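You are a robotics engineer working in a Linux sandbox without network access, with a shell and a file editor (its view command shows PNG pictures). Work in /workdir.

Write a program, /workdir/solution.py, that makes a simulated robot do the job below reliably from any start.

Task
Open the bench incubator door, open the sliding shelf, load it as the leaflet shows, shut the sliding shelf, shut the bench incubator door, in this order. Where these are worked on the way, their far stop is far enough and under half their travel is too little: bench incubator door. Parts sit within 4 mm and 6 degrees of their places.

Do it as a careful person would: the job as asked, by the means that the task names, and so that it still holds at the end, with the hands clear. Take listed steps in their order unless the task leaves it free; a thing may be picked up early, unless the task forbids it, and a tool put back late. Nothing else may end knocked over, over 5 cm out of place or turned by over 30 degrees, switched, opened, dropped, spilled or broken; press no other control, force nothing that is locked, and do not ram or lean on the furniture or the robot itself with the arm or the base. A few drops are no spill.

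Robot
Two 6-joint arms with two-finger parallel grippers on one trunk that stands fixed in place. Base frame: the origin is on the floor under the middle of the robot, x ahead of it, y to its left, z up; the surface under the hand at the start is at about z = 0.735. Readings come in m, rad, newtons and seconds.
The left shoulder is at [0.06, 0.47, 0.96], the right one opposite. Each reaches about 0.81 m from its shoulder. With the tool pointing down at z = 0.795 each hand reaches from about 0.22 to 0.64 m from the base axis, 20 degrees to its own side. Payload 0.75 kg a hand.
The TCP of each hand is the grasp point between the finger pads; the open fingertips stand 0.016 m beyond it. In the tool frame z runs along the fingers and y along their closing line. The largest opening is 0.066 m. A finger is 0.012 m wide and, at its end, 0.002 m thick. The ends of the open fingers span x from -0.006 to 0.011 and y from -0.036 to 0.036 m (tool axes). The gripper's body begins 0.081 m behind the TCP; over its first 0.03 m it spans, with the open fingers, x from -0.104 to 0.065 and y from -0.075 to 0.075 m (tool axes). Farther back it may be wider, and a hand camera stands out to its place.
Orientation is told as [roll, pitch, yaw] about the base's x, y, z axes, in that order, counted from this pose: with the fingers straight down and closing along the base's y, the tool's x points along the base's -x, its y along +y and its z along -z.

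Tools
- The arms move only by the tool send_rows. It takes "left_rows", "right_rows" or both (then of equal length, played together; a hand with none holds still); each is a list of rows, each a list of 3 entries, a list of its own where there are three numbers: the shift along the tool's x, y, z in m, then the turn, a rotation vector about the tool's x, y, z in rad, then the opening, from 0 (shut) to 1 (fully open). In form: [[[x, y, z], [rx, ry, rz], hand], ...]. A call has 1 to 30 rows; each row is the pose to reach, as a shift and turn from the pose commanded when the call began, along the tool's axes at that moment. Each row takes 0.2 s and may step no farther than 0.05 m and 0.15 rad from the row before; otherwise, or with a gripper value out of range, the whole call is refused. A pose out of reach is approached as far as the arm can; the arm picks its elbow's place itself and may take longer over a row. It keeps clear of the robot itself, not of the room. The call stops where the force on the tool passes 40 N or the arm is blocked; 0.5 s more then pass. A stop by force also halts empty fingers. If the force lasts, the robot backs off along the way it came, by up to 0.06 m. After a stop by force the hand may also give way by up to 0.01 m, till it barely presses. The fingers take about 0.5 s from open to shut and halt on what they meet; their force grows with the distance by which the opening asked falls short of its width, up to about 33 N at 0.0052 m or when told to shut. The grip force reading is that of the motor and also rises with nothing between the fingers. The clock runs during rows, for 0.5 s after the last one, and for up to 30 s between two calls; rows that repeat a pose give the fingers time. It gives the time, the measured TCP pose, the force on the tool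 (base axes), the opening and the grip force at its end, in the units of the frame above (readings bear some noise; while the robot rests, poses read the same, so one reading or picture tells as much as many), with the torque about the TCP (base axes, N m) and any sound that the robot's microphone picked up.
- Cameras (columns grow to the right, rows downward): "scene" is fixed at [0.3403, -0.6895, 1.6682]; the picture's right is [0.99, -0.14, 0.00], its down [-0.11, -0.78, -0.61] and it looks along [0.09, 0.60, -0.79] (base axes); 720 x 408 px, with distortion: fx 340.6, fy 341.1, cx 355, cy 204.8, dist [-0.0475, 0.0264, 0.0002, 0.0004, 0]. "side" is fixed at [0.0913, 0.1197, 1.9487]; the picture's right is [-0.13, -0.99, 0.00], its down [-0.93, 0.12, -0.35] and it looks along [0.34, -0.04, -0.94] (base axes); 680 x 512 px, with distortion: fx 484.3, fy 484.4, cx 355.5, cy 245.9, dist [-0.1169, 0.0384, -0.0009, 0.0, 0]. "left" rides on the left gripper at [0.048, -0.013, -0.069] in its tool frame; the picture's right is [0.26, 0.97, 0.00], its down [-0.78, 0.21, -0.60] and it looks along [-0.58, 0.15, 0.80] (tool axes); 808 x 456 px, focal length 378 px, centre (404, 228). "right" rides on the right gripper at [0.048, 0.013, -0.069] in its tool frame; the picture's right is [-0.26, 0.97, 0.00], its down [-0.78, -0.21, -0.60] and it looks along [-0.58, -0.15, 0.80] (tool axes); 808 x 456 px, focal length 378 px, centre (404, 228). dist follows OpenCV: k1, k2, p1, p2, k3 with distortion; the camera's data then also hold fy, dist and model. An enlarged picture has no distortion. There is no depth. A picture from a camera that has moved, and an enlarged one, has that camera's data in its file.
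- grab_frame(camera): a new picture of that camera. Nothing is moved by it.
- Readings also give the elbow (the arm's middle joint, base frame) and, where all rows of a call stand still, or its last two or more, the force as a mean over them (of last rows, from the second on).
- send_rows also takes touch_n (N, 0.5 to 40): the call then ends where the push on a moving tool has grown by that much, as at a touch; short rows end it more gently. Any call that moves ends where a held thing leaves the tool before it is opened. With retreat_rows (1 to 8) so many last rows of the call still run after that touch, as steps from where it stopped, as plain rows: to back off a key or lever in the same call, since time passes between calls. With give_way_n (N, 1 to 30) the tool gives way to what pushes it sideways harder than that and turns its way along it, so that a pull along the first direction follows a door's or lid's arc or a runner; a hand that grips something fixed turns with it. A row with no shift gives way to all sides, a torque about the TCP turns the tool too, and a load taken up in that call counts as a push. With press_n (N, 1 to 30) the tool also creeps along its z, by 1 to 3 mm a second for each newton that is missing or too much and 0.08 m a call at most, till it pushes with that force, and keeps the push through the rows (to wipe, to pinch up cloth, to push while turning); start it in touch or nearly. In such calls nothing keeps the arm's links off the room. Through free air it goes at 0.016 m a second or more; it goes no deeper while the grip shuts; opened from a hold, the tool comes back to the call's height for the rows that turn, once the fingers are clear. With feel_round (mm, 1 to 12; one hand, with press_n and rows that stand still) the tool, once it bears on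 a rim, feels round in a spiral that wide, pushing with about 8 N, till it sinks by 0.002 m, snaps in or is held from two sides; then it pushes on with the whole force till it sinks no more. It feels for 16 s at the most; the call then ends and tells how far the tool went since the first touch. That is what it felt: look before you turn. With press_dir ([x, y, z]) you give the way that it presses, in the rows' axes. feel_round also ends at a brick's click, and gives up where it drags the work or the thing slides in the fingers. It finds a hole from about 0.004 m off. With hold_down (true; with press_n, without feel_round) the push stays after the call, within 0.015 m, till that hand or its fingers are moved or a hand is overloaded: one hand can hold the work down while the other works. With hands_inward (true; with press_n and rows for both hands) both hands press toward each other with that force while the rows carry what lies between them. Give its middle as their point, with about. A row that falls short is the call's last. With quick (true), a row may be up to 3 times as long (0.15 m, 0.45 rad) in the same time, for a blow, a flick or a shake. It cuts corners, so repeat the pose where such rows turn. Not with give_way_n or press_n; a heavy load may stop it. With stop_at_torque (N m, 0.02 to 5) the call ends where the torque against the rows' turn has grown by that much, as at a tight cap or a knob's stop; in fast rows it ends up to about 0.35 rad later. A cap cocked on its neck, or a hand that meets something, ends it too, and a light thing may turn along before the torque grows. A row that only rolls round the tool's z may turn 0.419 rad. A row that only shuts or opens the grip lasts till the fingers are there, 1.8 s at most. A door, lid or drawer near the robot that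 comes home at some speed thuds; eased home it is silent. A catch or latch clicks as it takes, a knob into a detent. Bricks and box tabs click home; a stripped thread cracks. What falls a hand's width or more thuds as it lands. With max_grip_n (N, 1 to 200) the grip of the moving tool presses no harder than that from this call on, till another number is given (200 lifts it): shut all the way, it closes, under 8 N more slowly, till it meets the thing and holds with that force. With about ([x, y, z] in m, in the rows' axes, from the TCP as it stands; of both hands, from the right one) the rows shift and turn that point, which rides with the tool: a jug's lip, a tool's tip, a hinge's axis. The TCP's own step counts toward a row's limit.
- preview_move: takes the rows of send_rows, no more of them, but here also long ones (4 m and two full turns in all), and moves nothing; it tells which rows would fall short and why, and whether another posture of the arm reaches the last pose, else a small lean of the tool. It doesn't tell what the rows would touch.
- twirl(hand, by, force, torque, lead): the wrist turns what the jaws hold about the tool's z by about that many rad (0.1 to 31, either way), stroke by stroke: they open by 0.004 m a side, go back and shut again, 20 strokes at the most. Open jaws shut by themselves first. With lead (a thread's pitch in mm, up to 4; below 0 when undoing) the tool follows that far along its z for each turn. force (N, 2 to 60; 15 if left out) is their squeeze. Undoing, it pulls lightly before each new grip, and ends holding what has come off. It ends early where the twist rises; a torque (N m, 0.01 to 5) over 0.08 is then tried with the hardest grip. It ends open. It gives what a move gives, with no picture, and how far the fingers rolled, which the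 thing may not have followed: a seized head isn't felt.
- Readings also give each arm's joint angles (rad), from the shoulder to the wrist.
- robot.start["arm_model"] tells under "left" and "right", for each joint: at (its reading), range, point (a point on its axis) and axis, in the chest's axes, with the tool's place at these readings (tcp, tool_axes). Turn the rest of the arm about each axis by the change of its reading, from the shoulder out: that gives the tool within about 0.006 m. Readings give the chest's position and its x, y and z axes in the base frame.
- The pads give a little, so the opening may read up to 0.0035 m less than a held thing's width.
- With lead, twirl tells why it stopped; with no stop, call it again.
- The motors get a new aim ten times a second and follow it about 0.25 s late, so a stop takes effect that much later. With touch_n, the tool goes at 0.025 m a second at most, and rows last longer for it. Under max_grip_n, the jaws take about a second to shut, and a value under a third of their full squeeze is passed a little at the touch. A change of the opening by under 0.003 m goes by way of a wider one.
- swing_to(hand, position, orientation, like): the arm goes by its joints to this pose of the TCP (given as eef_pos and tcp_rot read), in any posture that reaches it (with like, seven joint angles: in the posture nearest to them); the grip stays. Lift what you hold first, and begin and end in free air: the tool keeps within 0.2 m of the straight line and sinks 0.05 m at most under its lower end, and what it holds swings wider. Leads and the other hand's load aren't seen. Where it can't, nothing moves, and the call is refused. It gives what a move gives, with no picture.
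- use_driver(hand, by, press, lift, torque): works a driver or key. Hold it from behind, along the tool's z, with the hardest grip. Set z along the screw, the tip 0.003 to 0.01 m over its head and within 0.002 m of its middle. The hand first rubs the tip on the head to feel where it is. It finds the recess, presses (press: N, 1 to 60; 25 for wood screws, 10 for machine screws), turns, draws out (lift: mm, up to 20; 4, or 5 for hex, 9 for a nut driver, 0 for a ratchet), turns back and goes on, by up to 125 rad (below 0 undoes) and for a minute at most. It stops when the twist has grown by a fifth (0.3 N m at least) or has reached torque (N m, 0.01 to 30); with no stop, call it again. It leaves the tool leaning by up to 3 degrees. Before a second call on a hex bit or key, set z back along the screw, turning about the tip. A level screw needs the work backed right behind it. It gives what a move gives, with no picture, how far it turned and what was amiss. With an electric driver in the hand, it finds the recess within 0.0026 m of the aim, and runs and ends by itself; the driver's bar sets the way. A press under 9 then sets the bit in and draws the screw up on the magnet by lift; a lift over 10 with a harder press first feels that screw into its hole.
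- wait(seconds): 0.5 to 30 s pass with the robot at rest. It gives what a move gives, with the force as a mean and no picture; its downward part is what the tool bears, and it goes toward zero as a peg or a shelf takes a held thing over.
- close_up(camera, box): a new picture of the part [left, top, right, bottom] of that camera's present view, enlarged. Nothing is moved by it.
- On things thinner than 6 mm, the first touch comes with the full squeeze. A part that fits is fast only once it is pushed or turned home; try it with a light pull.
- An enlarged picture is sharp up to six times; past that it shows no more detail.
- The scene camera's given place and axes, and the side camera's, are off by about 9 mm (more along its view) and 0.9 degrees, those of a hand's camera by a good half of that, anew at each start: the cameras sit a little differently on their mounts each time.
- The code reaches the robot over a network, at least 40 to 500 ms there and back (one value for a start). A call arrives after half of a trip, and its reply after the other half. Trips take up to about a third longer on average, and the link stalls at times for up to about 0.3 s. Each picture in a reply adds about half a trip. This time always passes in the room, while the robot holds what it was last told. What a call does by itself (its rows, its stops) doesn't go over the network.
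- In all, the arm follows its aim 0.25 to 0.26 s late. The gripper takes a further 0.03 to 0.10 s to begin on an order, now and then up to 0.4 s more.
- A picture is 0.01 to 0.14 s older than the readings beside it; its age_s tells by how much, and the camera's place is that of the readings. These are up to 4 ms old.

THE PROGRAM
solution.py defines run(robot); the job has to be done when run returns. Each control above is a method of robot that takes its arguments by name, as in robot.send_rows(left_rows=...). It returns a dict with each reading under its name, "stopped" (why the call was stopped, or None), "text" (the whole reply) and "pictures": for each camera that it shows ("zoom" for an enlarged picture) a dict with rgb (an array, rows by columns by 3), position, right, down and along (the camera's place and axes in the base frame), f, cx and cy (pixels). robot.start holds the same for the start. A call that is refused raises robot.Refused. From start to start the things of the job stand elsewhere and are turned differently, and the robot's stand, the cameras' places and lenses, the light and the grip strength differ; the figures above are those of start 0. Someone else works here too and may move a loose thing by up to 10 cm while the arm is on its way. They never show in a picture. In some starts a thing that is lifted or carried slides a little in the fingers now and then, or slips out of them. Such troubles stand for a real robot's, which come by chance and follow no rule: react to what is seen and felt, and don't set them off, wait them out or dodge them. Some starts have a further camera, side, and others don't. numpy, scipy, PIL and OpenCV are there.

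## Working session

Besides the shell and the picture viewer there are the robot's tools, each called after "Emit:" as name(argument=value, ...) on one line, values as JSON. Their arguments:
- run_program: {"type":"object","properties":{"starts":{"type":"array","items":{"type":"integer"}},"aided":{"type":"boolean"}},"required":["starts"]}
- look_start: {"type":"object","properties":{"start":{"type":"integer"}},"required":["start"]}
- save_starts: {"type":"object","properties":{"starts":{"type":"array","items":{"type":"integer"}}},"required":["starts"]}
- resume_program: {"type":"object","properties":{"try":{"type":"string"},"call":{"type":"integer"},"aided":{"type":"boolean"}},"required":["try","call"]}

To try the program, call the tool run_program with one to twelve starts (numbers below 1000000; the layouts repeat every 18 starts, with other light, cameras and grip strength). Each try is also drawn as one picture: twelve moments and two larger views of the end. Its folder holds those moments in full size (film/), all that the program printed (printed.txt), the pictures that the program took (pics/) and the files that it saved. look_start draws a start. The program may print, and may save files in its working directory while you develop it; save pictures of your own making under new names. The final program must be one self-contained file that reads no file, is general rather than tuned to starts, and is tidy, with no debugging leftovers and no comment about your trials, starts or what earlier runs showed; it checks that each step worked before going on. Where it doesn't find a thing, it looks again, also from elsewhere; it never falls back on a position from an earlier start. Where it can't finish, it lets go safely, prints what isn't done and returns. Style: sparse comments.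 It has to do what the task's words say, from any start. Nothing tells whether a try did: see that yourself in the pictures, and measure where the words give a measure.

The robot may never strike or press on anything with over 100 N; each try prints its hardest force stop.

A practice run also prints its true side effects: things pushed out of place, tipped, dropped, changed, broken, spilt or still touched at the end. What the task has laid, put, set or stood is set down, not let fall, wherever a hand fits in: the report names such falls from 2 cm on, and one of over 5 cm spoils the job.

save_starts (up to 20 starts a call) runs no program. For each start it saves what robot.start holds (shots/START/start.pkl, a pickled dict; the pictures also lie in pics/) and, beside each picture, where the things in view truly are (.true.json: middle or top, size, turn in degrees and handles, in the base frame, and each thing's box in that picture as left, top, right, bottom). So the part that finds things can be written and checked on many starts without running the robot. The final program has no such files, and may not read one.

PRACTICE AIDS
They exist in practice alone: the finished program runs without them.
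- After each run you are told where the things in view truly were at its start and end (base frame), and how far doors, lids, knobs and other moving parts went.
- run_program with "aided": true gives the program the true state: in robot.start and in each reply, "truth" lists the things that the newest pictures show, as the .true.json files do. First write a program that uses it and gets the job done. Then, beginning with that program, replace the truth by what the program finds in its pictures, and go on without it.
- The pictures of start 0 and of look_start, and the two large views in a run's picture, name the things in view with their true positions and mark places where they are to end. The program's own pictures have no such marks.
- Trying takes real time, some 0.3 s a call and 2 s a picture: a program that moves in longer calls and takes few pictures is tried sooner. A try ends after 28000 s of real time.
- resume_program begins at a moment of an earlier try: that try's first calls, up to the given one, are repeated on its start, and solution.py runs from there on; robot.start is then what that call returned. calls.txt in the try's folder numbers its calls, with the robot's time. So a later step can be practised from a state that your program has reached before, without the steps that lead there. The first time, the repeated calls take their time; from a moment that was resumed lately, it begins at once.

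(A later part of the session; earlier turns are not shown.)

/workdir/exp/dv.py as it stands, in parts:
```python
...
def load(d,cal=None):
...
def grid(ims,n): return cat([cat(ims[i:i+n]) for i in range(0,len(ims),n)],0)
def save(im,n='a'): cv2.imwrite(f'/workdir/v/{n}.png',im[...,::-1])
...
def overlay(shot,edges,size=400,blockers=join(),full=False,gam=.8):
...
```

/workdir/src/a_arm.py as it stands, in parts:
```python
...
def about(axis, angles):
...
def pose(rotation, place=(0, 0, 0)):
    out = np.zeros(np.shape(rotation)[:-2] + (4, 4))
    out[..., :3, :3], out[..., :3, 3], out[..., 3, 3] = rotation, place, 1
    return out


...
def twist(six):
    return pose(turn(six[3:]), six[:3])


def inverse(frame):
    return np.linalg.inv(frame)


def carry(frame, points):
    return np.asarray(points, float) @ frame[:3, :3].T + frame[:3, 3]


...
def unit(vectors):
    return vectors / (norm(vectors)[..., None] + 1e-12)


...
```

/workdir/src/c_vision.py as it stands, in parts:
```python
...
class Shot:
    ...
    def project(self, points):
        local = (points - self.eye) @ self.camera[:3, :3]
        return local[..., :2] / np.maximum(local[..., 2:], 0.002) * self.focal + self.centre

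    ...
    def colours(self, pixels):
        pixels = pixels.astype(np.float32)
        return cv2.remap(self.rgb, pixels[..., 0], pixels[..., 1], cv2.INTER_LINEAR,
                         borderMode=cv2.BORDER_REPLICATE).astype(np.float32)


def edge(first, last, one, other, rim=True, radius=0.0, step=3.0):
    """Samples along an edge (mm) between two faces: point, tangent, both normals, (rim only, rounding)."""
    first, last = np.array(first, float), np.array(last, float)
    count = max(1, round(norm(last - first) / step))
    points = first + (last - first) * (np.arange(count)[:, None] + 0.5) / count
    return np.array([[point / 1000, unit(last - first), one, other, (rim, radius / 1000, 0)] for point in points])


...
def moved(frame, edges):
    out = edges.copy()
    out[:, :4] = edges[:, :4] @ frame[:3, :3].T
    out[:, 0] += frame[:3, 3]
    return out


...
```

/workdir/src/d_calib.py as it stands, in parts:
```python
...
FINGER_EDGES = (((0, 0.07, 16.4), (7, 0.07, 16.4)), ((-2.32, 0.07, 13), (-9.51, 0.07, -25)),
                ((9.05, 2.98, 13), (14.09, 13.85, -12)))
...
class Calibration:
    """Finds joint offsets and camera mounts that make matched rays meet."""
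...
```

```bash
cd /workdir && cat src/d_calib.py src/z_dev.py exp/e8.py exp/dv.py
```

```text
# ---------------------------------------------------------------- calibration

FINGER_EDGES = (((0, 0.07, 16.4), (7, 0.07, 16.4)), ((-2.32, 0.07, 13), (-9.51, 0.07, -25)),
                ((9.05, 2.98, 13), (14.09, 13.85, -12)))
FAULTS = [0.02, 0.015, 0.015, 0.05, 0.05, 0.05, 0.008, 0.008, 0.008, 0.012, 0.012, 0.012]


def features(shot):
    grey = cv2.cvtColor(shot.rgb, cv2.COLOR_RGB2GRAY)
    dark = cv2.morphologyEx((grey < 60).astype(np.uint8), cv2.MORPH_OPEN, np.ones((15, 15)))
    sift = cv2.SIFT_create(700, contrastThreshold=0.02, enable_precise_upscale=True)
    keys, codes = sift.detectAndCompute(grey, 1 - cv2.dilate(dark, np.ones((19, 19))))
    small = [i for i, key in enumerate(keys) if key.size < 14]
    if len(small) < 2:
        return np.zeros((2, 3)), np.zeros((2, 128))
    return shot.rays(np.array([keys[i].pt for i in small])), unit(np.sqrt(codes[small]))


def matches(shots):
    """Pairs of rays that look at the same spot: both pictures' numbers, then both rays."""
    found, rows = [features(shot) for shot in shots], []
    for i, j in itertools.combinations(range(len(shots)), 2):
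        likeness = found[i][1] @ found[j][1].T
        a, b = np.arange(len(likeness)), likeness.argmax(1)
        top, mutual = likeness[a, b], likeness.argmax(0)[b] == a
        likeness[a, b] = 0
        sure = mutual & (1 - top < 0.6 * (1 - likeness.max(1)))
        rows.append(np.c_[np.tile([i, j], (sure.sum(), 1)), found[i][0][sure], found[j][0][b[sure]]])
    rows = np.concatenate(rows)
    return rows[:, 0].astype(int), rows[:, 1].astype(int), rows[:, 2:5], rows[:, 5:]


def finger_fit(arm, shots):
    """How the fingers, the only sharp thing in the mean of an arm's pictures, lie before its camera."""
    mean = copy.copy(shots[0])
    mean.rgb = (sum(shot.rgb.astype(np.float32) for shot in shots) / len(shots)).astype(np.uint8)
    half = 500 * np.mean([shot.gap for shot in shots])
    mean.free = np.pad(np.ones_like(mean.free)[8:-8, 8:-8], 8)
    edges = np.concatenate([edge(*((np.array(line) + [0, half, 0]) * [1, side, 1]), (0, 0, -1), (0, 0, -1), False, 0, 1)
                            for line in FINGER_EDGES for side in (1, -1)])
    return Fit(edges, mean.tool, [mean], [0.003, 0.003, 0.005, 0.003, 0.003, 0.01], basis=mean.camera)


class Calibration:
    """Finds joint offsets and camera mounts that make matched rays meet."""

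    def __init__(self, arms, shots):
        self.arms, self.shots = arms, shots
        self.pairs = matches(shots)
        self.values = np.zeros(24 + 6 * len(shots))
        self.firmness = np.diag(np.r_[FAULTS * 2, np.tile([1.5e-4] * 3 + [5e-4] * 3, len(shots))] ** -2.0)
        self.pull = np.zeros(len(self.values))
        for arm in arms:
            mounts = np.mean([shot.given_mount for shot in self.of(arm)], 0)
            arm.given_mount = pose(Rotation.from_matrix(mounts[:3, :3]).as_matrix(), mounts[:3, 3])
        self.apply()
        self.solve((30, 20, 20, 12, 8, 5, 3, 2, 2, 1.5, 1, 1))
        for number, arm in enumerate(arms):
            fit, part = finger_fit(arm, self.of(arm)), slice(12 * number + 6, 12 * number + 12)
            dbg('fingers', arm.name, round(fit.support, 2), fit.change * 1e3)  # DEV
            if fit.support > 0.6:
                soften = np.linalg.inv(np.eye(6) + fit.firmness @ np.diag([1.5e-4] * 3 + [1e-3] * 3) ** 2)
                self.firmness[part, part] += soften @ fit.firmness
                self.pull[part] = soften @ (fit.firmness @ (self.values[part] - fit.change) - fit.pull)
        self.solve((1.5, 1, 0.7, 0.7, 0.5, 0.5))

    def of(self, arm):
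        return [shot for shot in self.shots if shot.arm is arm]

    def apply(self):
        for arm, faults in zip(self.arms, self.values[:24].reshape(2, 12)):
            arm.offsets, arm.mount = faults[:6].copy(), arm.given_mount @ twist(faults[6:])
        for shot in self.shots:
            shot.locate()

    def cameras(self, loose):
        """Each picture's camera pose, and how these follow from the unknowns."""
        count = len(self.shots)
        cameras, effect = np.zeros((count, 4, 4)), np.c_[np.zeros((6 * count, 24)), np.eye(6 * count) * loose]
        for k, (shot, own) in enumerate(zip(self.shots, self.values[24:].reshape(-1, 6))):
            _, points, axes = shot.arm.frames(shot.read + shot.arm.offsets)
            first = 12 * self.arms.index(shot.arm)
            effect[6 * k:6 * k + 6, first:first + 12] = np.c_[np.c_[np.cross(axes, shot.eye - points), axes].T,
                                                              np.kron(np.eye(2), shot.camera[:3, :3])]
            cameras[k] = pose(turn(own[3:]) @ shot.camera[:3, :3], shot.eye + own[:3])
        return cameras, effect

    def solve(self, widths):
        i, j, first, second = self.pairs
        count, six = len(self.shots), np.arange(6)
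        for width in widths:
            cameras, effect = self.cameras(width < 1.9)
            a = np.einsum("nij,nj->ni", cameras[i, :3, :3], first)
            b = np.einsum("nij,nj->ni", cameras[j, :3, :3], second)
            base, plane = cameras[j, :3, 3] - cameras[i, :3, 3], np.cross(a, b)
            turn_a, turn_b = np.cross(a, np.cross(b, base)), np.cross(b, np.cross(base, a))
            pixel = np.hypot(norm(turn_a), norm(turn_b)) / self.shots[0].focal + 1e-9
            misses = (plane * base).sum(1) / pixel
            ahead = (np.cross(base, b) * plane).sum(1) > 0.12 * norm(plane) ** 2
            weights = ahead / (1 + (misses / width) ** 2) ** 2
            weights /= (1 + np.bincount(i * count + j, weights)[i * count + j] / 30) * max(width, 0.6) ** 2
            slopes = sparse.csr_matrix(((np.c_[-plane, turn_a, plane, turn_b] / pixel[:, None]).ravel(),
                                        np.c_[6 * i[:, None] + six, 6 * j[:, None] + six].ravel(),
                                        12 * np.arange(len(i) + 1)), (len(i), 6 * count))
            firmness = effect.T @ (slopes.T @ slopes.multiply(weights[:, None])).toarray() @ effect + self.firmness
            self.values += np.linalg.solve(firmness, self.pull - self.firmness @ self.values
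                                           - effect.T @ (slopes.T @ (weights * misses)))
            self.apply()
        self.doubt = np.sqrt(np.diag(np.linalg.inv(firmness))[:24])
        self.agreement = np.mean(np.abs(misses) < 1)


import pickle, time, traceback
_run = run
_DBG = []
def dbg(*a):
    with open('dbg.txt', 'a') as f, np.printoptions(precision=2, suppress=True, linewidth=200):
        print(f'[{len(_DBG)} p{sum(bool(e["reply"]["pictures"]) for e in _DBG) - 1}]', *a, file=f)
def _strip(r):
    r = dict(r); r['pictures'] = {c: {a: b for a, b in p.items() if a != 'rgb'} for c, p in r.get('pictures', {}).items()}
    return r
class _Spy:
    def __init__(s, robot):
        s._r = robot; s.start = robot.start; s.Refused = robot.Refused; s.last = _strip(robot.start)
    def __getattr__(s, name):
        def f(**k):
            try: r = getattr(s._r, name)(**k)
            except s.Refused as e:
                _DBG.append(dict(name=name, args=k, reply={'pictures': {}}, read=s.last)); dbg('REFUSED', name, e); raise
            if 'time_s' in r: s.last = _strip(r)
            _DBG.append(dict(name=name, args=k, reply=_strip(r), read=s.last))
            odd = [l for l in r['text'].split('\n') if not l.startswith(('time_s', 'left_', 'right_', 'chest', 'left joints', 'right joints', 'taken', 'head pan', 'stops so far')) and 'times; it has' not in l]
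            if odd: dbg('REPLY', odd)
            return r
        return f
def run(robot):
    try: _run(_Spy(robot))
    except Exception:
        dbg(traceback.format_exc()); print("CRASH")
    finally:
        dbg('cpu', time.process_time())
        pickle.dump((robot.start, _DBG), open('log.pkl', 'wb'))


SURVEY = ((0.33, 0.99, 1.2, 0.15), (0.29, 1.04, 0.1, -0.4), (0.26, 0.95, -0.4, 0.0), (0.37, 1.04, -1.4, -0.15), (0.42, 1.05, -2.7, 0.15))
def survey_poses(arm):
    for row, y in enumerate((0.01, 0.15, 0.29, 0.43)):
        for x, z, yaw, pitch in SURVEY[::(-1) ** (row + 1)]:
            T = flat(x, arm.side * y, z, arm.side * (yaw + 0.2 * row - 0.3)) @ pose(about(1, pitch) @ DOWN)
            if arm.allows(arm.angles(T)): yield T
def run(robot):
    link = Link(robot); arms = [Arm(link, 'left'), Arm(link, 'right')]; shots = []
    def park(a): a.follow(a.angles(flat(0.27, a.side * 0.45, 1.05) @ pose(DOWN)), 0.045)
    park(arms[1])
    for a in arms:
        for T in survey_poses(a):
            a.follow(a.angles(T), 0.045); shots.append(a.look())
        park(a)
    t = time.process_time(); c = Calibration(arms, shots)
    dbg(len(shots), time.process_time() - t, c.agreement, c.values[:24] * 1e3, c.doubt * 1e3, c.values[24:].reshape(-1, 6).std(0) * 1e3)
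    pickle.dump({a.name: (a.offsets, a.mount, a.given_mount) for a in arms}, open('cal.pkl', 'wb'))
import sys,glob,pickle,os,time,json
sys.path.insert(0,'/workdir/exp')
from base import loadrun
for f in sorted(glob.glob('/workdir/src/[a-y]_*.py')): exec(compile(open(f).read(),f,'exec'))
np.set_printoptions(precision=2,suppress=True,linewidth=190)
def dbg(*a): print(*a)
class FR:
    def __init__(s,st): s.start=st
def mkarms(st):
    link=Link(FR(st)); return link,[Arm(link,h) for h in ('left','right')]
def start(s=4): return pickle.load(open(f'/workdir/shots/{s}/start.pkl','rb'))
def load(d,cal=None):
    d=glob.glob(f'/workdir/runs/{d}')[0]; st,L=loadrun(d)
    if 'arm_model' not in st:
        s0=start(4); st['arm_model']=s0['arm_model']; st['pictures']=s0['pictures']
    link,A=mkarms(st); f=cal or d+'/cal.pkl'
    if os.path.exists(f):
        c=pickle.load(open(f,'rb'))
        for a in A: a.offsets,a.mount,a.given_mount=c[a.name]
    S=[]
    for n,e in enumerate(L):
        for c,p in e['reply']['pictures'].items():
            if e['args']['camera'] not in ('left','right'): continue
            link.readings=e['read']; s=Shot(A[e['args']['camera']=='right'],p); s.truth=e['reply'].get('truth'); s.call=n+1; s.file=p['file']; S.append(s)
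    return A,S
def cat(ims,ax=1):
    m=max(i.shape[1-ax] for i in ims)
    return np.concatenate([np.pad(i,((0,(m-i.shape[0])*ax),(0,(m-i.shape[1])*(1-ax)),(0,0))) for i in ims],ax)
def grid(ims,n): return cat([cat(ims[i:i+n]) for i in range(0,len(ims),n)],0)
def save(im,n='a'): cv2.imwrite(f'/workdir/v/{n}.png',im[...,::-1])
def ortho(p,F,ax,val,a,b,res,g=0.01,gam=1):
    o=[[1,2],[0,2],[1,0]][ax]
    A=np.arange(a[0],a[1],res*np.sign(a[1]-a[0])); B=np.arange(b[0],b[1],res*np.sign(b[1]-b[0]))
    X=np.zeros((len(B),len(A),3)); X[...,ax]=val; X[...,o[0]]=A[None]; X[...,o[1]]=B[:,None]
    u=p.project(carry(F,X)).astype(np.float32); im=cv2.remap((255*(p.rgb/255.)**gam).astype(np.uint8),u[...,0],u[...,1],cv2.INTER_CUBIC); G=im.copy()
    for V,k in ((A,0),(B,1)):
        for t in np.arange(np.ceil(V.min()/g),V.max()/g)*g:
            i=int(np.abs(V-t).argmin())
            if k: G[i]=(0,255,0); cv2.putText(im,f'{t*1e3:.0f}',(0,i-1),0,.35,(0,255,255))
            else: G[:,i]=(0,255,0); cv2.putText(im,f'{t*1e3:.0f}',(i+1,9),0,.35,(0,255,255))
    return cv2.addWeighted(im,.8,G,.2,0)
def visible(shot,edges,blockers=join()):
    facing = (edges[:, 2:4] * (shot.eye - edges[:, :1])).sum(2) > 0
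    seen = edges[np.where(edges[:, 4, 0] > 0, facing[:, 0] != facing[:, 1], facing.any(1))]
    seen = seen[shot.shows(seen[:, 0], blockers)]
    ac=unit(np.cross(seen[:,1],unit(seen[:,0]-shot.eye))); ac*=np.where((ac*(seen[:,2]+seen[:,3])).sum(1,keepdims=True)<0,-1,1)
    return shot.project(seen[:,0]+ac*seen[:,4,1:2])
def overlay(shot,edges,size=400,blockers=join(),full=False,gam=.8):
    u=visible(shot,edges,blockers); al=shot.project(edges[:,0])
    if full or not len(u): c=np.array([404,228.]); k=size/808; W,H=size,size*456//808
    else:
        al=np.clip(al,0,[808,456]); c=(al.min(0)+al.max(0))/2; k=size/(np.ptp(al,axis=0).max()*1.25+10); W=H=size
    M=np.array([[k,0,W/2-k*c[0]],[0,k,H/2-k*c[1]]]); im=cv2.warpAffine((255*(shot.rgb/255.)**gam).astype(np.uint8),M,(W,H),flags=cv2.INTER_CUBIC)
    for p in u*k+M[:,2]: cv2.circle(im,tuple((p*16).astype(int)),12,(0,255,0),-1,cv2.LINE_AA,4)
    return im
```

Emit:
run_program(starts=[2,4,13,7], aided=true)

```text
start 2: the program ran to its end; ended at 157 s after 79 calls; force stops 0; side effects: none; picture: runs/015_start2/film.png
truly, at the start (base frame, m): bench incubator door middle [0.498, 0.011, 0.871], turned to 0.0 degrees (shut 0.0, open 150.0); sliding shelf middle [0.628, -0.003, 0.824], slid to 0.0 (shut 0.0, open 0.235); orange-capped flask middle [0.326, 0.399, 0.772], turned -82.0 degrees; blue-capped flask middle [0.339, 0.316, 0.772], turned -88.0 degrees; orange-capped flask middle [0.323, 0.235, 0.772], turned -88.0 degrees; blue-capped flask middle [0.452, 0.393, 0.772], turned -93.0 degrees; blue-capped flask middle [0.451, 0.319, 0.772], turned -86.0 degrees; orange-capped flask middle [0.443, 0.248, 0.772], turned -88.0 degrees; dish carrier middle [0.288, -0.091, 0.752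], turned -100.0 degrees; small culture dish middle [0.402, -0.231, 0.741], turned 145.0 degrees; small culture dish middle [0.334, -0.505, 0.741], turned 159.0 degrees; small culture dish middle [0.28, -0.198, 0.741], turned 67.0 degrees; small culture dish middle [0.456, -0.346, 0.741], turned 34.0 degrees; wick pan middle [0.371, 0.046, 0.747], turned 82.0 degrees; temperature logger middle [0.56, -0.271, 0.745], turned 107.0 degrees
truly, at the end (base frame, m): bench incubator door middle [0.498, 0.011, 0.871], turned to 0.0 degrees (shut 0.0, open 150.0); sliding shelf middle [0.628, -0.003, 0.824], slid to 0.0 (shut 0.0, open 0.235); orange-capped flask middle [0.326, 0.399, 0.772], turned -82.0 degrees; blue-capped flask middle [0.339, 0.316, 0.772], turned -88.0 degrees; orange-capped flask middle [0.323, 0.235, 0.772], turned -88.0 degrees; blue-capped flask middle [0.452, 0.393, 0.772], turned -93.0 degrees; blue-capped flask middle [0.451, 0.319, 0.772], turned -86.0 degrees; orange-capped flask middle [0.443, 0.248, 0.772], turned -88.0 degrees; dish carrier middle [0.288, -0.091, 0.752], turned -100.0 degrees; small culture dish middle [0.402, -0.231, 0.741], turned 145.0 degrees; small culture dish middle [0.334, -0.505, 0.741], turned 159.0 degrees; small culture dish middle [0.28, -0.198, 0.741], turned 67.0 degrees; small culture dish middle [0.456, -0.346, 0.741], turned 34.0 degrees; wick pan middle [0.371, 0.046, 0.747], turned 82.0 degrees; temperature logger middle [0.56, -0.271, 0.745], turned 107.0 degrees; light switch rocker middle [0.45, 0.645, 1.193], turned to 7.0 degrees (shut -7.0, open 7.0)
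truly, parts that move: bench incubator door turns from 0 (shut) to 150 (open) degrees: 0 at the start, 0 to 0 on the way, 0 at the end; sliding shelf slides from 0 (shut) to 235 (open) mm: 0 at the start, 0 to 0 on the way, 0 at the end; light switch rocker turns from -7 (shut) to 7 (open) degrees: 7 at the start, 7 to 7 on the way, 7 at the end

start 4: the program ran to its end; ended at 171 s after 79 calls; force stops 0; side effects: none; picture: runs/015_start4/film.png
truly, at the start (base frame, m): bench incubator door middle [0.498, 0.061, 0.871], turned to 0.0 degrees (shut 0.0, open 150.0); sliding shelf middle [0.628, 0.047, 0.824], slid to 0.0 (shut 0.0, open 0.235); orange-capped flask middle [0.328, 0.451, 0.772], turned -90.0 degrees; blue-capped flask middle [0.324, 0.371, 0.772], turned -94.0 degrees; orange-capped flask middle [0.324, 0.285, 0.772], turned -88.0 degrees; blue-capped flask middle [0.452, 0.455, 0.772], turned -92.0 degrees; blue-capped flask middle [0.45, 0.372, 0.772], turned 99.0 degrees; orange-capped flask middle [0.449, 0.295, 0.772], turned -93.0 degrees; dish carrier middle [0.505, -0.228, 0.752], turned 42.0 degrees; small culture dish middle [0.352, -0.025, 0.741], turned -68.0 degrees; small culture dish middle [0.411, -0.348, 0.741], turned -27.0 degrees; small culture dish middle [0.288, -0.282, 0.741], turned -40.0 degrees; small culture dish middle [0.486, -0.395, 0.741], turned 15.0 degrees; wick pan middle [0.383, 0.086, 0.747], turned -58.0 degrees; temperature logger middle [0.329, -0.396, 0.745], turned -68.0 degrees
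truly, at the end (base frame, m): bench incubator door middle [0.498, 0.061, 0.871], turned to 0.0 degrees (shut 0.0, open 150.0); sliding shelf middle [0.628, 0.047, 0.824], slid to 0.0 (shut 0.0, open 0.235); orange-capped flask middle [0.328, 0.451, 0.772], turned -90.0 degrees; blue-capped flask middle [0.324, 0.371, 0.772], turned -94.0 degrees; orange-capped flask middle [0.324, 0.285, 0.772], turned -88.0 degrees; blue-capped flask middle [0.452, 0.455, 0.772], turned -92.0 degrees; blue-capped flask middle [0.45, 0.372, 0.772], turned 99.0 degrees; orange-capped flask middle [0.449, 0.295, 0.772], turned -93.0 degrees; dish carrier middle [0.505, -0.228, 0.752], turned 42.0 degrees; small culture dish middle [0.352, -0.025, 0.741], turned -68.0 degrees; small culture dish middle [0.411, -0.348, 0.741], turned -27.0 degrees; small culture dish middle [0.288, -0.282, 0.741], turned -40.0 degrees; small culture dish middle [0.486, -0.395, 0.741], turned 15.0 degrees; wick pan middle [0.383, 0.086, 0.747], turned -58.0 degrees; temperature logger middle [0.329, -0.396, 0.745], turned -68.0 degrees; light switch rocker middle [0.45, 0.695, 1.193], turned to 7.0 degrees (shut -7.0, open 7.0)
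truly, parts that move: bench incubator door turns from 0 (shut) to 150 (open) degrees: 0 at the start, 0 to 0 on the way, 0 at the end; sliding shelf slides from 0 (shut) to 235 (open) mm: 0 at the start, 0 to 0 on the way, 0 at the end; light switch rocker turns from -7 (shut) to 7 (open) degrees: 7 at the start, 7 to 7 on the way, 7 at the end

start 13: the program ran to its end; ended at 153 s after 79 calls; force stops 0; side effects: none; picture: runs/015_start13/film.png
truly, at the start (base frame, m): bench incubator door middle [0.498, 0.061, 0.871], turned to 0.0 degrees (shut 0.0, open 150.0); sliding shelf middle [0.628, 0.047, 0.824], slid to 0.0 (shut 0.0, open 0.235); orange-capped flask middle [0.32, 0.452, 0.772], turned -86.0 degrees; blue-capped flask middle [0.322, 0.369, 0.772], turned -95.0 degrees; orange-capped flask middle [0.32, 0.279, 0.772], turned 116.0 degrees; blue-capped flask middle [0.441, 0.446, 0.772], turned -94.0 degrees; blue-capped flask middle [0.443, 0.371, 0.772], turned -84.0 degrees; orange-capped flask middle [0.451, 0.285, 0.772], turned -90.0 degrees; dish carrier middle [0.349, 0.145, 0.752], turned -174.0 degrees; small culture dish middle [0.433, -0.029, 0.741], turned 11.0 degrees; small culture dish middle [0.29, -0.37, 0.741], turned -44.0 degrees; small culture dish middle [0.434, -0.229, 0.741], turned 31.0 degrees; small culture dish middle [0.466, 0.044, 0.741], turned 8.0 degrees; wick pan middle [0.595, -0.354, 0.747], turned -71.0 degrees; temperature logger middle [0.511, -0.157, 0.745], turned -151.0 degrees
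truly, at the end (base frame, m): bench incubator door middle [0.498, 0.061, 0.871], turned to 0.0 degrees (shut 0.0, open 150.0); orange-capped flask middle [0.32, 0.452, 0.772], turned -86.0 degrees; blue-capped flask middle [0.322, 0.369, 0.772], turned -95.0 degrees; orange-capped flask middle [0.32, 0.279, 0.772], turned 116.0 degrees; blue-capped flask middle [0.441, 0.446, 0.772], turned -94.0 degrees; blue-capped flask middle [0.443, 0.371, 0.772], turned -84.0 degrees; orange-capped flask middle [0.451, 0.285, 0.772], turned -90.0 degrees; dish carrier middle [0.349, 0.145, 0.752], turned -174.0 degrees; small culture dish middle [0.433, -0.029, 0.741], turned 11.0 degrees; small culture dish middle [0.29, -0.37, 0.741], turned -44.0 degrees; small culture dish middle [0.434, -0.229, 0.741], turned 31.0 degrees; small culture dish middle [0.466, 0.044, 0.741], turned 8.0 degrees; wick pan middle [0.595, -0.354, 0.747], turned -71.0 degrees; temperature logger middle [0.511, -0.157, 0.745], turned -151.0 degrees; light switch rocker middle [0.45, 0.695, 1.193], turned to 7.0 degrees (shut -7.0, open 7.0)
truly, parts that move: bench incubator door turns from 0 (shut) to 150 (open) degrees: 0 at the start, 0 to 0 on the way, 0 at the end; sliding shelf slides from 0 (shut) to 235 (open) mm: 0 at the start, 0 to 0 on the way, 0 at the end; light switch rocker turns from -7 (shut) to 7 (open) degrees: 7 at the start, 7 to 7 on the way, 7 at the end

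start 7: the program ran to its end; ended at 157 s after 79 calls; force stops 0; side effects: none; picture: runs/015_start7/film.png
truly, at the start (base frame, m): bench incubator door middle [0.498, 0.061, 0.871], turned to 0.0 degrees (shut 0.0, open 150.0); sliding shelf middle [0.628, 0.047, 0.824], slid to 0.0 (shut 0.0, open 0.235); orange-capped flask middle [0.349, 0.449, 0.772], turned -90.0 degrees; blue-capped flask middle [0.324, 0.365, 0.772], turned -88.0 degrees; orange-capped flask middle [0.331, 0.291, 0.772], turned -86.0 degrees; blue-capped flask middle [0.461, 0.465, 0.772], turned 173.0 degrees; blue-capped flask middle [0.455, 0.355, 0.772], turned -89.0 degrees; orange-capped flask middle [0.451, 0.285, 0.772], turned -90.0 degrees; dish carrier middle [0.284, -0.169, 0.752], turned -160.0 degrees; small culture dish middle [0.433, -0.466, 0.741], turned 166.0 degrees; small culture dish middle [0.26, -0.381, 0.741], turned 90.0 degrees; small culture dish middle [0.368, -0.356, 0.741], turned -48.0 degrees; small culture dish middle [0.481, -0.141, 0.741], turned 168.0 degrees; wick pan middle [0.453, -0.247, 0.747], turned 170.0 degrees; temperature logger middle [0.41, -0.102, 0.745], turned 150.0 degrees
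truly, at the end (base frame, m): bench incubator door middle [0.498, 0.061, 0.871], turned to 0.0 degrees (shut 0.0, open 150.0); sliding shelf middle [0.628, 0.047, 0.824], slid to 0.0 (shut 0.0, open 0.235); orange-capped flask middle [0.349, 0.449, 0.772], turned -90.0 degrees; blue-capped flask middle [0.324, 0.365, 0.772], turned -88.0 degrees; orange-capped flask middle [0.331, 0.291, 0.772], turned -86.0 degrees; blue-capped flask middle [0.461, 0.465, 0.772], turned 173.0 degrees; blue-capped flask middle [0.455, 0.355, 0.772], turned -89.0 degrees; orange-capped flask middle [0.451, 0.285, 0.772], turned -90.0 degrees; dish carrier middle [0.284, -0.169, 0.752], turned -160.0 degrees; small culture dish middle [0.433, -0.466, 0.741], turned 166.0 degrees; small culture dish middle [0.26, -0.381, 0.741], turned 90.0 degrees; small culture dish middle [0.368, -0.356, 0.741], turned -48.0 degrees; small culture dish middle [0.481, -0.141, 0.741], turned 168.0 degrees; wick pan middle [0.453, -0.247, 0.747], turned 170.0 degrees; temperature logger middle [0.41, -0.102, 0.745], turned 150.0 degrees; light switch rocker middle [0.45, 0.695, 1.193], turned to 7.0 degrees (shut -7.0, open 7.0)
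truly, parts that move: bench incubator door turns from 0 (shut) to 150 (open) degrees: 0 at the start, 0 to 0 on the way, 0 at the end; sliding shelf slides from 0 (shut) to 235 (open) mm: 0 at the start, 0 to 0 on the way, 0 at the end; light switch rocker turns from -7 (shut) to 7 (open) degrees: 7 at the start, 7 to 7 on the way, 7 at the end
```

View /workdir/start0/pics/000_side.png

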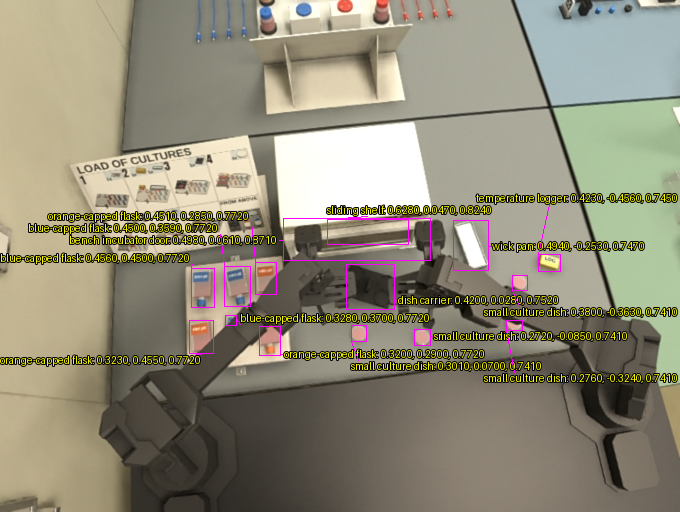

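```bash
cd /workdir && for s in 2 4 13 7; do echo == $s; tail -n 12 runs/015_start$s/dbg.txt | cut -c1-600; done; python3 -c "
import pickle,numpy as np
np.set_printoptions(precision=2,suppress=True,linewidth=200)
for s in (2,4,13):
    o=pickle.load(open(f'exp/off{s}.pkl','rb')); c=pickle.load(open(f'runs/015_start{s}/cal.pkl','rb'))
    for h in ('left','right'):
        print(s,h,o[h][0]*1e3,c[h][0]*1e3, (o[h][1][:3,3]-c[h][1][:3,3])*1e3)
"
```

```text
== 2
[79 p35] fingers left 0.51 [-0.36 -0.    0.36  0.2   0.41 -2.09]
[79 p35] fingers right 0.64 [ 0.63 -0.4  -1.05  0.09 -0.64  2.41]
[79 p35] 36 5.2768097869999995 0.34880357612411256 [ 15.04  -6.15  -3.   -26.81  17.6  -30.89  -4.54  -2.16  12.08  -4.22  -3.75  -4.36  -0.88  -3.85  -3.93  16.23 -13.14  32.96  -0.81  -1.98  -3.02   2.99   0.53  -3.4 ] [ 0.93  1.19  1.33  0.41  0.96 11.67  0.55  0.31  0.32  0.65  7.    9.32  0.81  1.44  1.91  0.59  1.24  2.01  0.23  0.18  0.19  0.62  1.16  1.27] [0.03 0.02 0.03 0.12 0.17 0.08]
[79 p35] cpu 6.972400871
== 4
[79 p35] fingers left 0.64 [-0.01  0.39 -0.17  0.17  0.67  4.52]
[79 p35] fingers right 0.61 [ 0.46  0.75 -1.07  0.1  -0.71  3.38]
[79 p35] 36 6.574859333999999 0.3491364321316796 [-10.17  -0.2   -3.62  17.35 -20.82   9.72   0.84   1.03   3.4   -7.11   0.05  -4.86 -10.21  -3.63   0.36  20.21  -9.62   9.92  -0.21  -0.37  -1.71   0.02   2.36  -4.58] [0.75 1.13 1.26 0.42 0.89 1.63 0.16 0.16 0.17 0.5  0.95 1.13 0.72 1.19 1.61 0.47 1.2  1.79 0.2  0.17 0.19 0.54 1.08 1.22] [0.03 0.02 0.02 0.12 0.11 0.09]
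[79 p35] cpu 8.266166946
== 13
[79 p35] fingers left 0.58 [-0.64  0.18 -0.51  0.04  0.81  2.41]
[79 p35] fingers right 0.75 [-0.18  0.78 -1.26  0.06 -0.66  4.46]
[79 p35] 36 5.219478629 0.3217858742720621 [ 11.68   3.97 -10.34 -24.85  -4.67   1.02  -0.05   4.65  13.24  -2.15   3.65   2.79 -13.72  -6.08   7.9   48.1  -43.67 -27.6   -5.94  -1.51   5.83   7.51   3.53  -6.14] [ 0.97  1.25  1.35  0.42  0.97 11.68  0.47  0.33  0.34  0.67  6.98  9.34  0.95  1.56  2.02  0.65  1.32  2.03  0.21  0.18  0.17  0.72  1.05  1.17] [0.02 0.02 0.02 0.1  0.13 0.11]
[79 p35] cpu 6.920046483
== 7
[79 p35] fingers left 0.56 [-0.94  0.5   0.42  0.27  0.37  6.64]
[79 p35] fingers right 0.72 [ 0.03  0.82 -2.36 -0.32 -0.23 -7.13]
[79 p35] 36 5.605986935 0.32217573221757323 [  1.27   1.03   1.04   4.95  11.77  27.14  -2.99   4.03   5.8    7.02  -9.27  -4.52 -20.3    1.72   0.44  62.13  -0.22 -37.49  -0.87   0.26  -6.69  -8.87  -5.55   3.19] [ 0.82  1.22  1.32  0.43  0.96 11.68  0.54  0.31  0.33  0.63  6.89  9.4   0.81  1.41  1.87  0.58  1.32  1.94  0.21  0.19  0.19  0.64  1.12  1.24] [0.03 0.03 0.03 0.16 0.2  0.11]
[79 p35] cpu 7.251053757
2 left [ 16.48  -6.    -2.23 -27.54  17.37 -26.8 ] [ 15.04  -6.15  -3.   -26.81  17.6  -30.89] [-0.21 -0.19  1.14]
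2 right [ -0.25  -2.81  -3.93  15.81 -12.41  30.2 ] [ -0.88  -3.85  -3.93  16.23 -13.14  32.96] [ 0.09  0.28 -0.36]
4 left [ -8.8    0.53  -2.97  17.27 -20.29  12.4 ] [-10.17  -0.2   -3.62  17.35 -20.82   9.72] [-0.11 -0.64 -0.23]
4 right [ -9.54  -3.43   1.47  20.35 -11.65   6.5 ] [-10.21  -3.63   0.36  20.21  -9.62   9.92] [-0.03  0.65 -0.19]
13 left [ 14.06   3.2   -6.33 -25.47  -6.53   4.3 ] [ 11.68   3.97 -10.34 -24.85  -4.67   1.02] [-0.15  0.48  0.48]
13 right [-12.68  -2.41   6.65  48.99 -45.7  -29.4 ] [-13.72  -6.08   7.9   48.1  -43.67 -27.6 ] [ 0.22  0.04 -0.78]
```

```bash
cd /workdir && cat > /tmp/t.py <<'E'
exec(open('/workdir/exp/dv.py').read())
ims=[]
for s in (2,7):
    A,S=load(f'015_start{s}')
    for arm in A:
        shots=[x for x in S if x.arm is arm]
        mean = copy.copy(shots[0])
        mean.rgb = (sum(shot.rgb.astype(np.float32) for shot in shots) / len(shots)).astype(np.uint8)
        half = 500 * np.mean([shot.gap for shot in shots])
        mean.free = np.pad(np.ones_like(mean.free)[8:-8, 8:-8], 8)
        edges = np.concatenate([edge(*((np.array(line) + [0, half, 0]) * [1, side, 1]), (0, 0, -1), (0, 0, -1), False, 0, 1) for line in FINGER_EDGES for side in (1, -1)])
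        ims.append(overlay(mean,moved(mean.tool,edges),808,full=True,gam=.6))
save(grid(ims,2))
A,S=load('015_start7')
save(grid([cv2.resize(s.rgb,None,fx=.33,fy=.33,interpolation=cv2.INTER_AREA) for s in S],6),'b')
E
python3 /tmp/t.py
```

```text
(no output)
```

View /workdir/v/a.png

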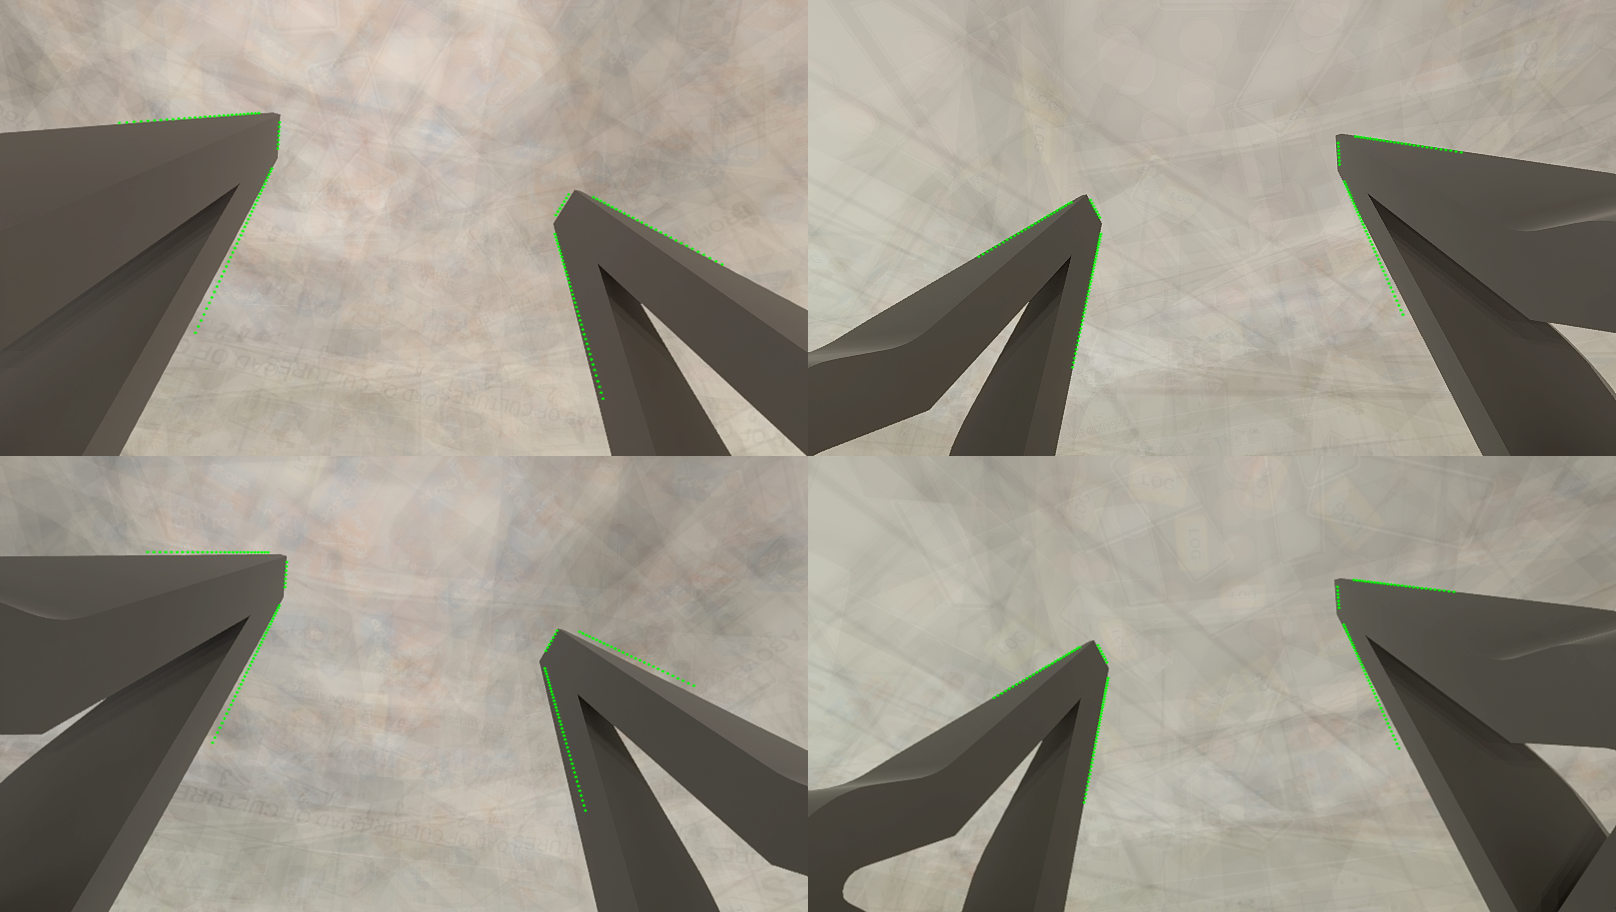

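View /workdir/v/b.png

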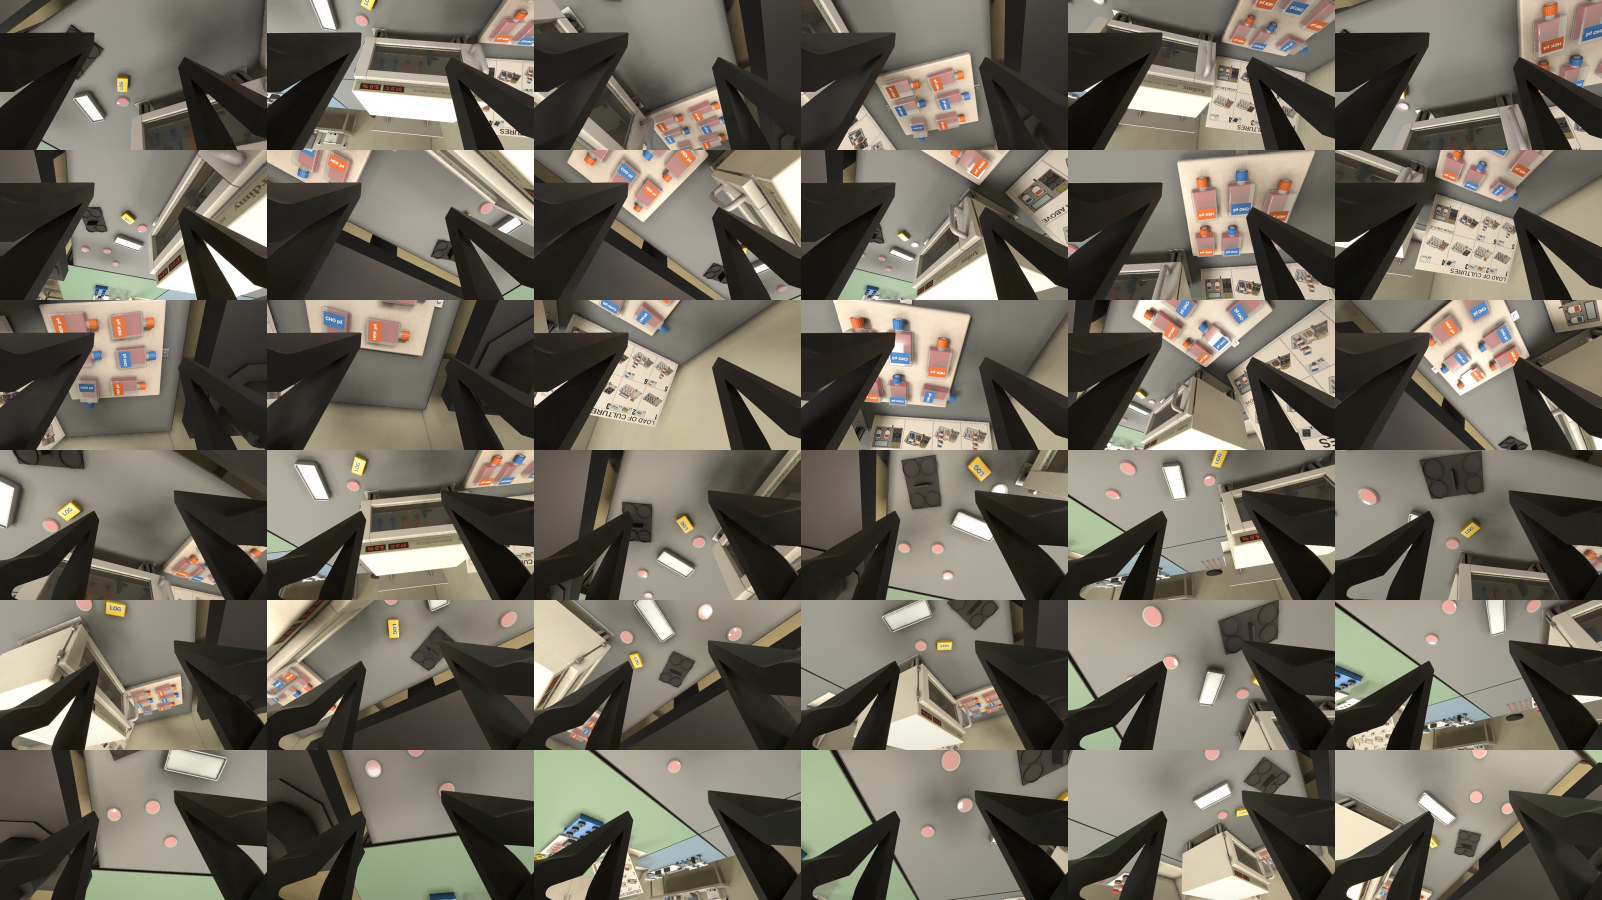

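```bash
cd /workdir && cat > /tmp/t.py <<'E'
exec(open('/workdir/exp/dv.py').read())
from scipy.optimize import least_squares
D=[]
class NF: support=0; change=np.zeros(6)
ff=finger_fit
finger_fit=lambda a,s:NF
dbg=lambda *a:None
for s in (2,4,13,7):
    A,S=load(f'015_start{s}',cal='none')
    c=Calibration(A,S)
    for arm in A:
        shots=[x for x in S if x.arm is arm]
        mean = copy.copy(shots[0])
        mean.rgb = (sum(shot.rgb.astype(np.float32) for shot in shots) / len(shots)).astype(np.uint8)
        half = 500 * np.mean([shot.gap for shot in shots]); L=[]
        for li,line in enumerate(FINGER_EDGES):
            for side in (1,-1):
                P=(np.array(line)+[0,half,0])*[1,side,1]/1e3
                u=mean.project(carry(mean.tool,P)); d=unit(u[1]-u[0]); n=np.array([d[1],-d[0]])
                t=np.linspace(0,1,30)[:,None]; base=u[0]*(1-t)+u[1]*t; st=np.arange(-18,19)
                pr=mean.colours(base[:,None]+n*st[:,None]).mean(2); g=np.abs(pr[:,2:]-pr[:,:-2]); k=g[:,1:-1].argmax(1)+1; r=np.arange(30)
                off=k-17+(g[r,k+1]-g[r,k-1])/(2*(2*g[r,k]-g[r,k+1]-g[r,k-1])+1e-6)
                L.append((li,side,base+n*off[:,None]))
        D.append((s,arm.name,arm.mount,half,L,mean.focal,mean.centre))
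pickle.dump(D,open('/tmp/fD.pkl','wb'))
E
python3 /tmp/t.py; cat > /tmp/t2.py <<'E'
exec(open('/workdir/exp/dv.py').read())
from scipy.optimize import least_squares
D=pickle.load(open('/tmp/fD.pkl','rb'))
def lines(x):
    return [((0,x[0],x[1]),(7,x[2],x[3])),((x[4],x[5],13),(x[6],x[7],-25)),((x[8],x[9],13),(x[10],x[11],-12))]
def res(x,sep=False):
    out=[];Ls=lines(x)
    for k,(s,n,M,half,L,f,c) in enumerate(D):
        e=x[12+7*k:19+7*k]
        C=pose(about(2,e[0]/1e3))@M@twist(e[1:]/1e3)
        for li,side,pts in L:
            P=carry(inverse(C),(np.array(Ls[li])+[0,half,0])*[1,side,1]/1e3); u=P[:,:2]/P[:,2:]*f+c; d=unit(u[1]-u[0])
            out.append((pts-u[0])@[d[1],-d[0]])
        if not sep: out.append(e/[15,.3,.3,.3,.6,.6,.6])
    return np.array(out) if sep else np.concatenate(out)
x=np.r_[.07,16.4,.07,16.4,-2.32,.07,-9.51,.07,9.05,2.98,14.09,13.85,np.zeros(7*len(D))]
r=least_squares(res,x,loss='soft_l1'); print(np.array(lines(r.x))); print(r.x[12:].reshape(-1,7)); print(np.median(np.abs(res(r.x,True)),1).reshape(-1,6)); print([d[3] for d in D],[d[5] for d in D])
E
python3 /tmp/t2.py
```

```text
[[[  0.    -0.03  15.52]
  [  7.     0.11  15.81]]

 [[ -2.3    0.17  13.  ]
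  [-15.7    3.8  -25.  ]]

 [[  9.02   2.6   13.  ]
  [ 14.01  13.63 -12.  ]]]
[[ -2.06  -0.21   0.04   0.02  -0.07  -0.02   0.02]
 [ -0.28  -0.03   1.06   0.08   0.04   0.     0.01]
 [ -6.17  -0.41  -0.04  -0.43  -0.04  -0.09  -0.02]
 [ -1.76  -0.07  -0.27  -0.16   0.11  -0.08  -0.04]
 [ -3.55   0.17   0.22  -0.08  -0.22   0.14   0.07]
 [ -5.54   0.72   0.03   0.79   0.03  -0.04  -0.1 ]
 [-10.28   0.38  -0.26  -0.74  -0.1    0.09  -0.01]
 [ 11.72   0.49  -0.25   1.12   0.21   0.1    0.03]]
[[0.12 0.06 0.09 0.09 0.11 0.13]
 [0.06 0.09 0.11 0.13 0.1  0.16]
 [0.07 0.1  0.11 0.07 0.05 0.06]
 [0.08 0.11 0.07 0.19 0.07 0.1 ]
 [0.06 0.08 0.08 0.14 0.07 0.17]
 [0.08 0.04 0.09 0.13 0.11 0.11]
 [0.07 0.06 0.1  0.08 0.11 0.28]
 [0.04 0.05 0.09 0.12 0.11 0.17]]
[np.float64(33.0), np.float64(33.0), np.float64(33.0), np.float64(33.099999999999994), np.float64(32.900000000000006), np.float64(32.95000000000001), np.float64(33.050000000000004), np.float64(33.050000000000004)] [377.8, 377.8, 377.8, 377.8, 377.8, 377.8, 377.8, 377.8]
```

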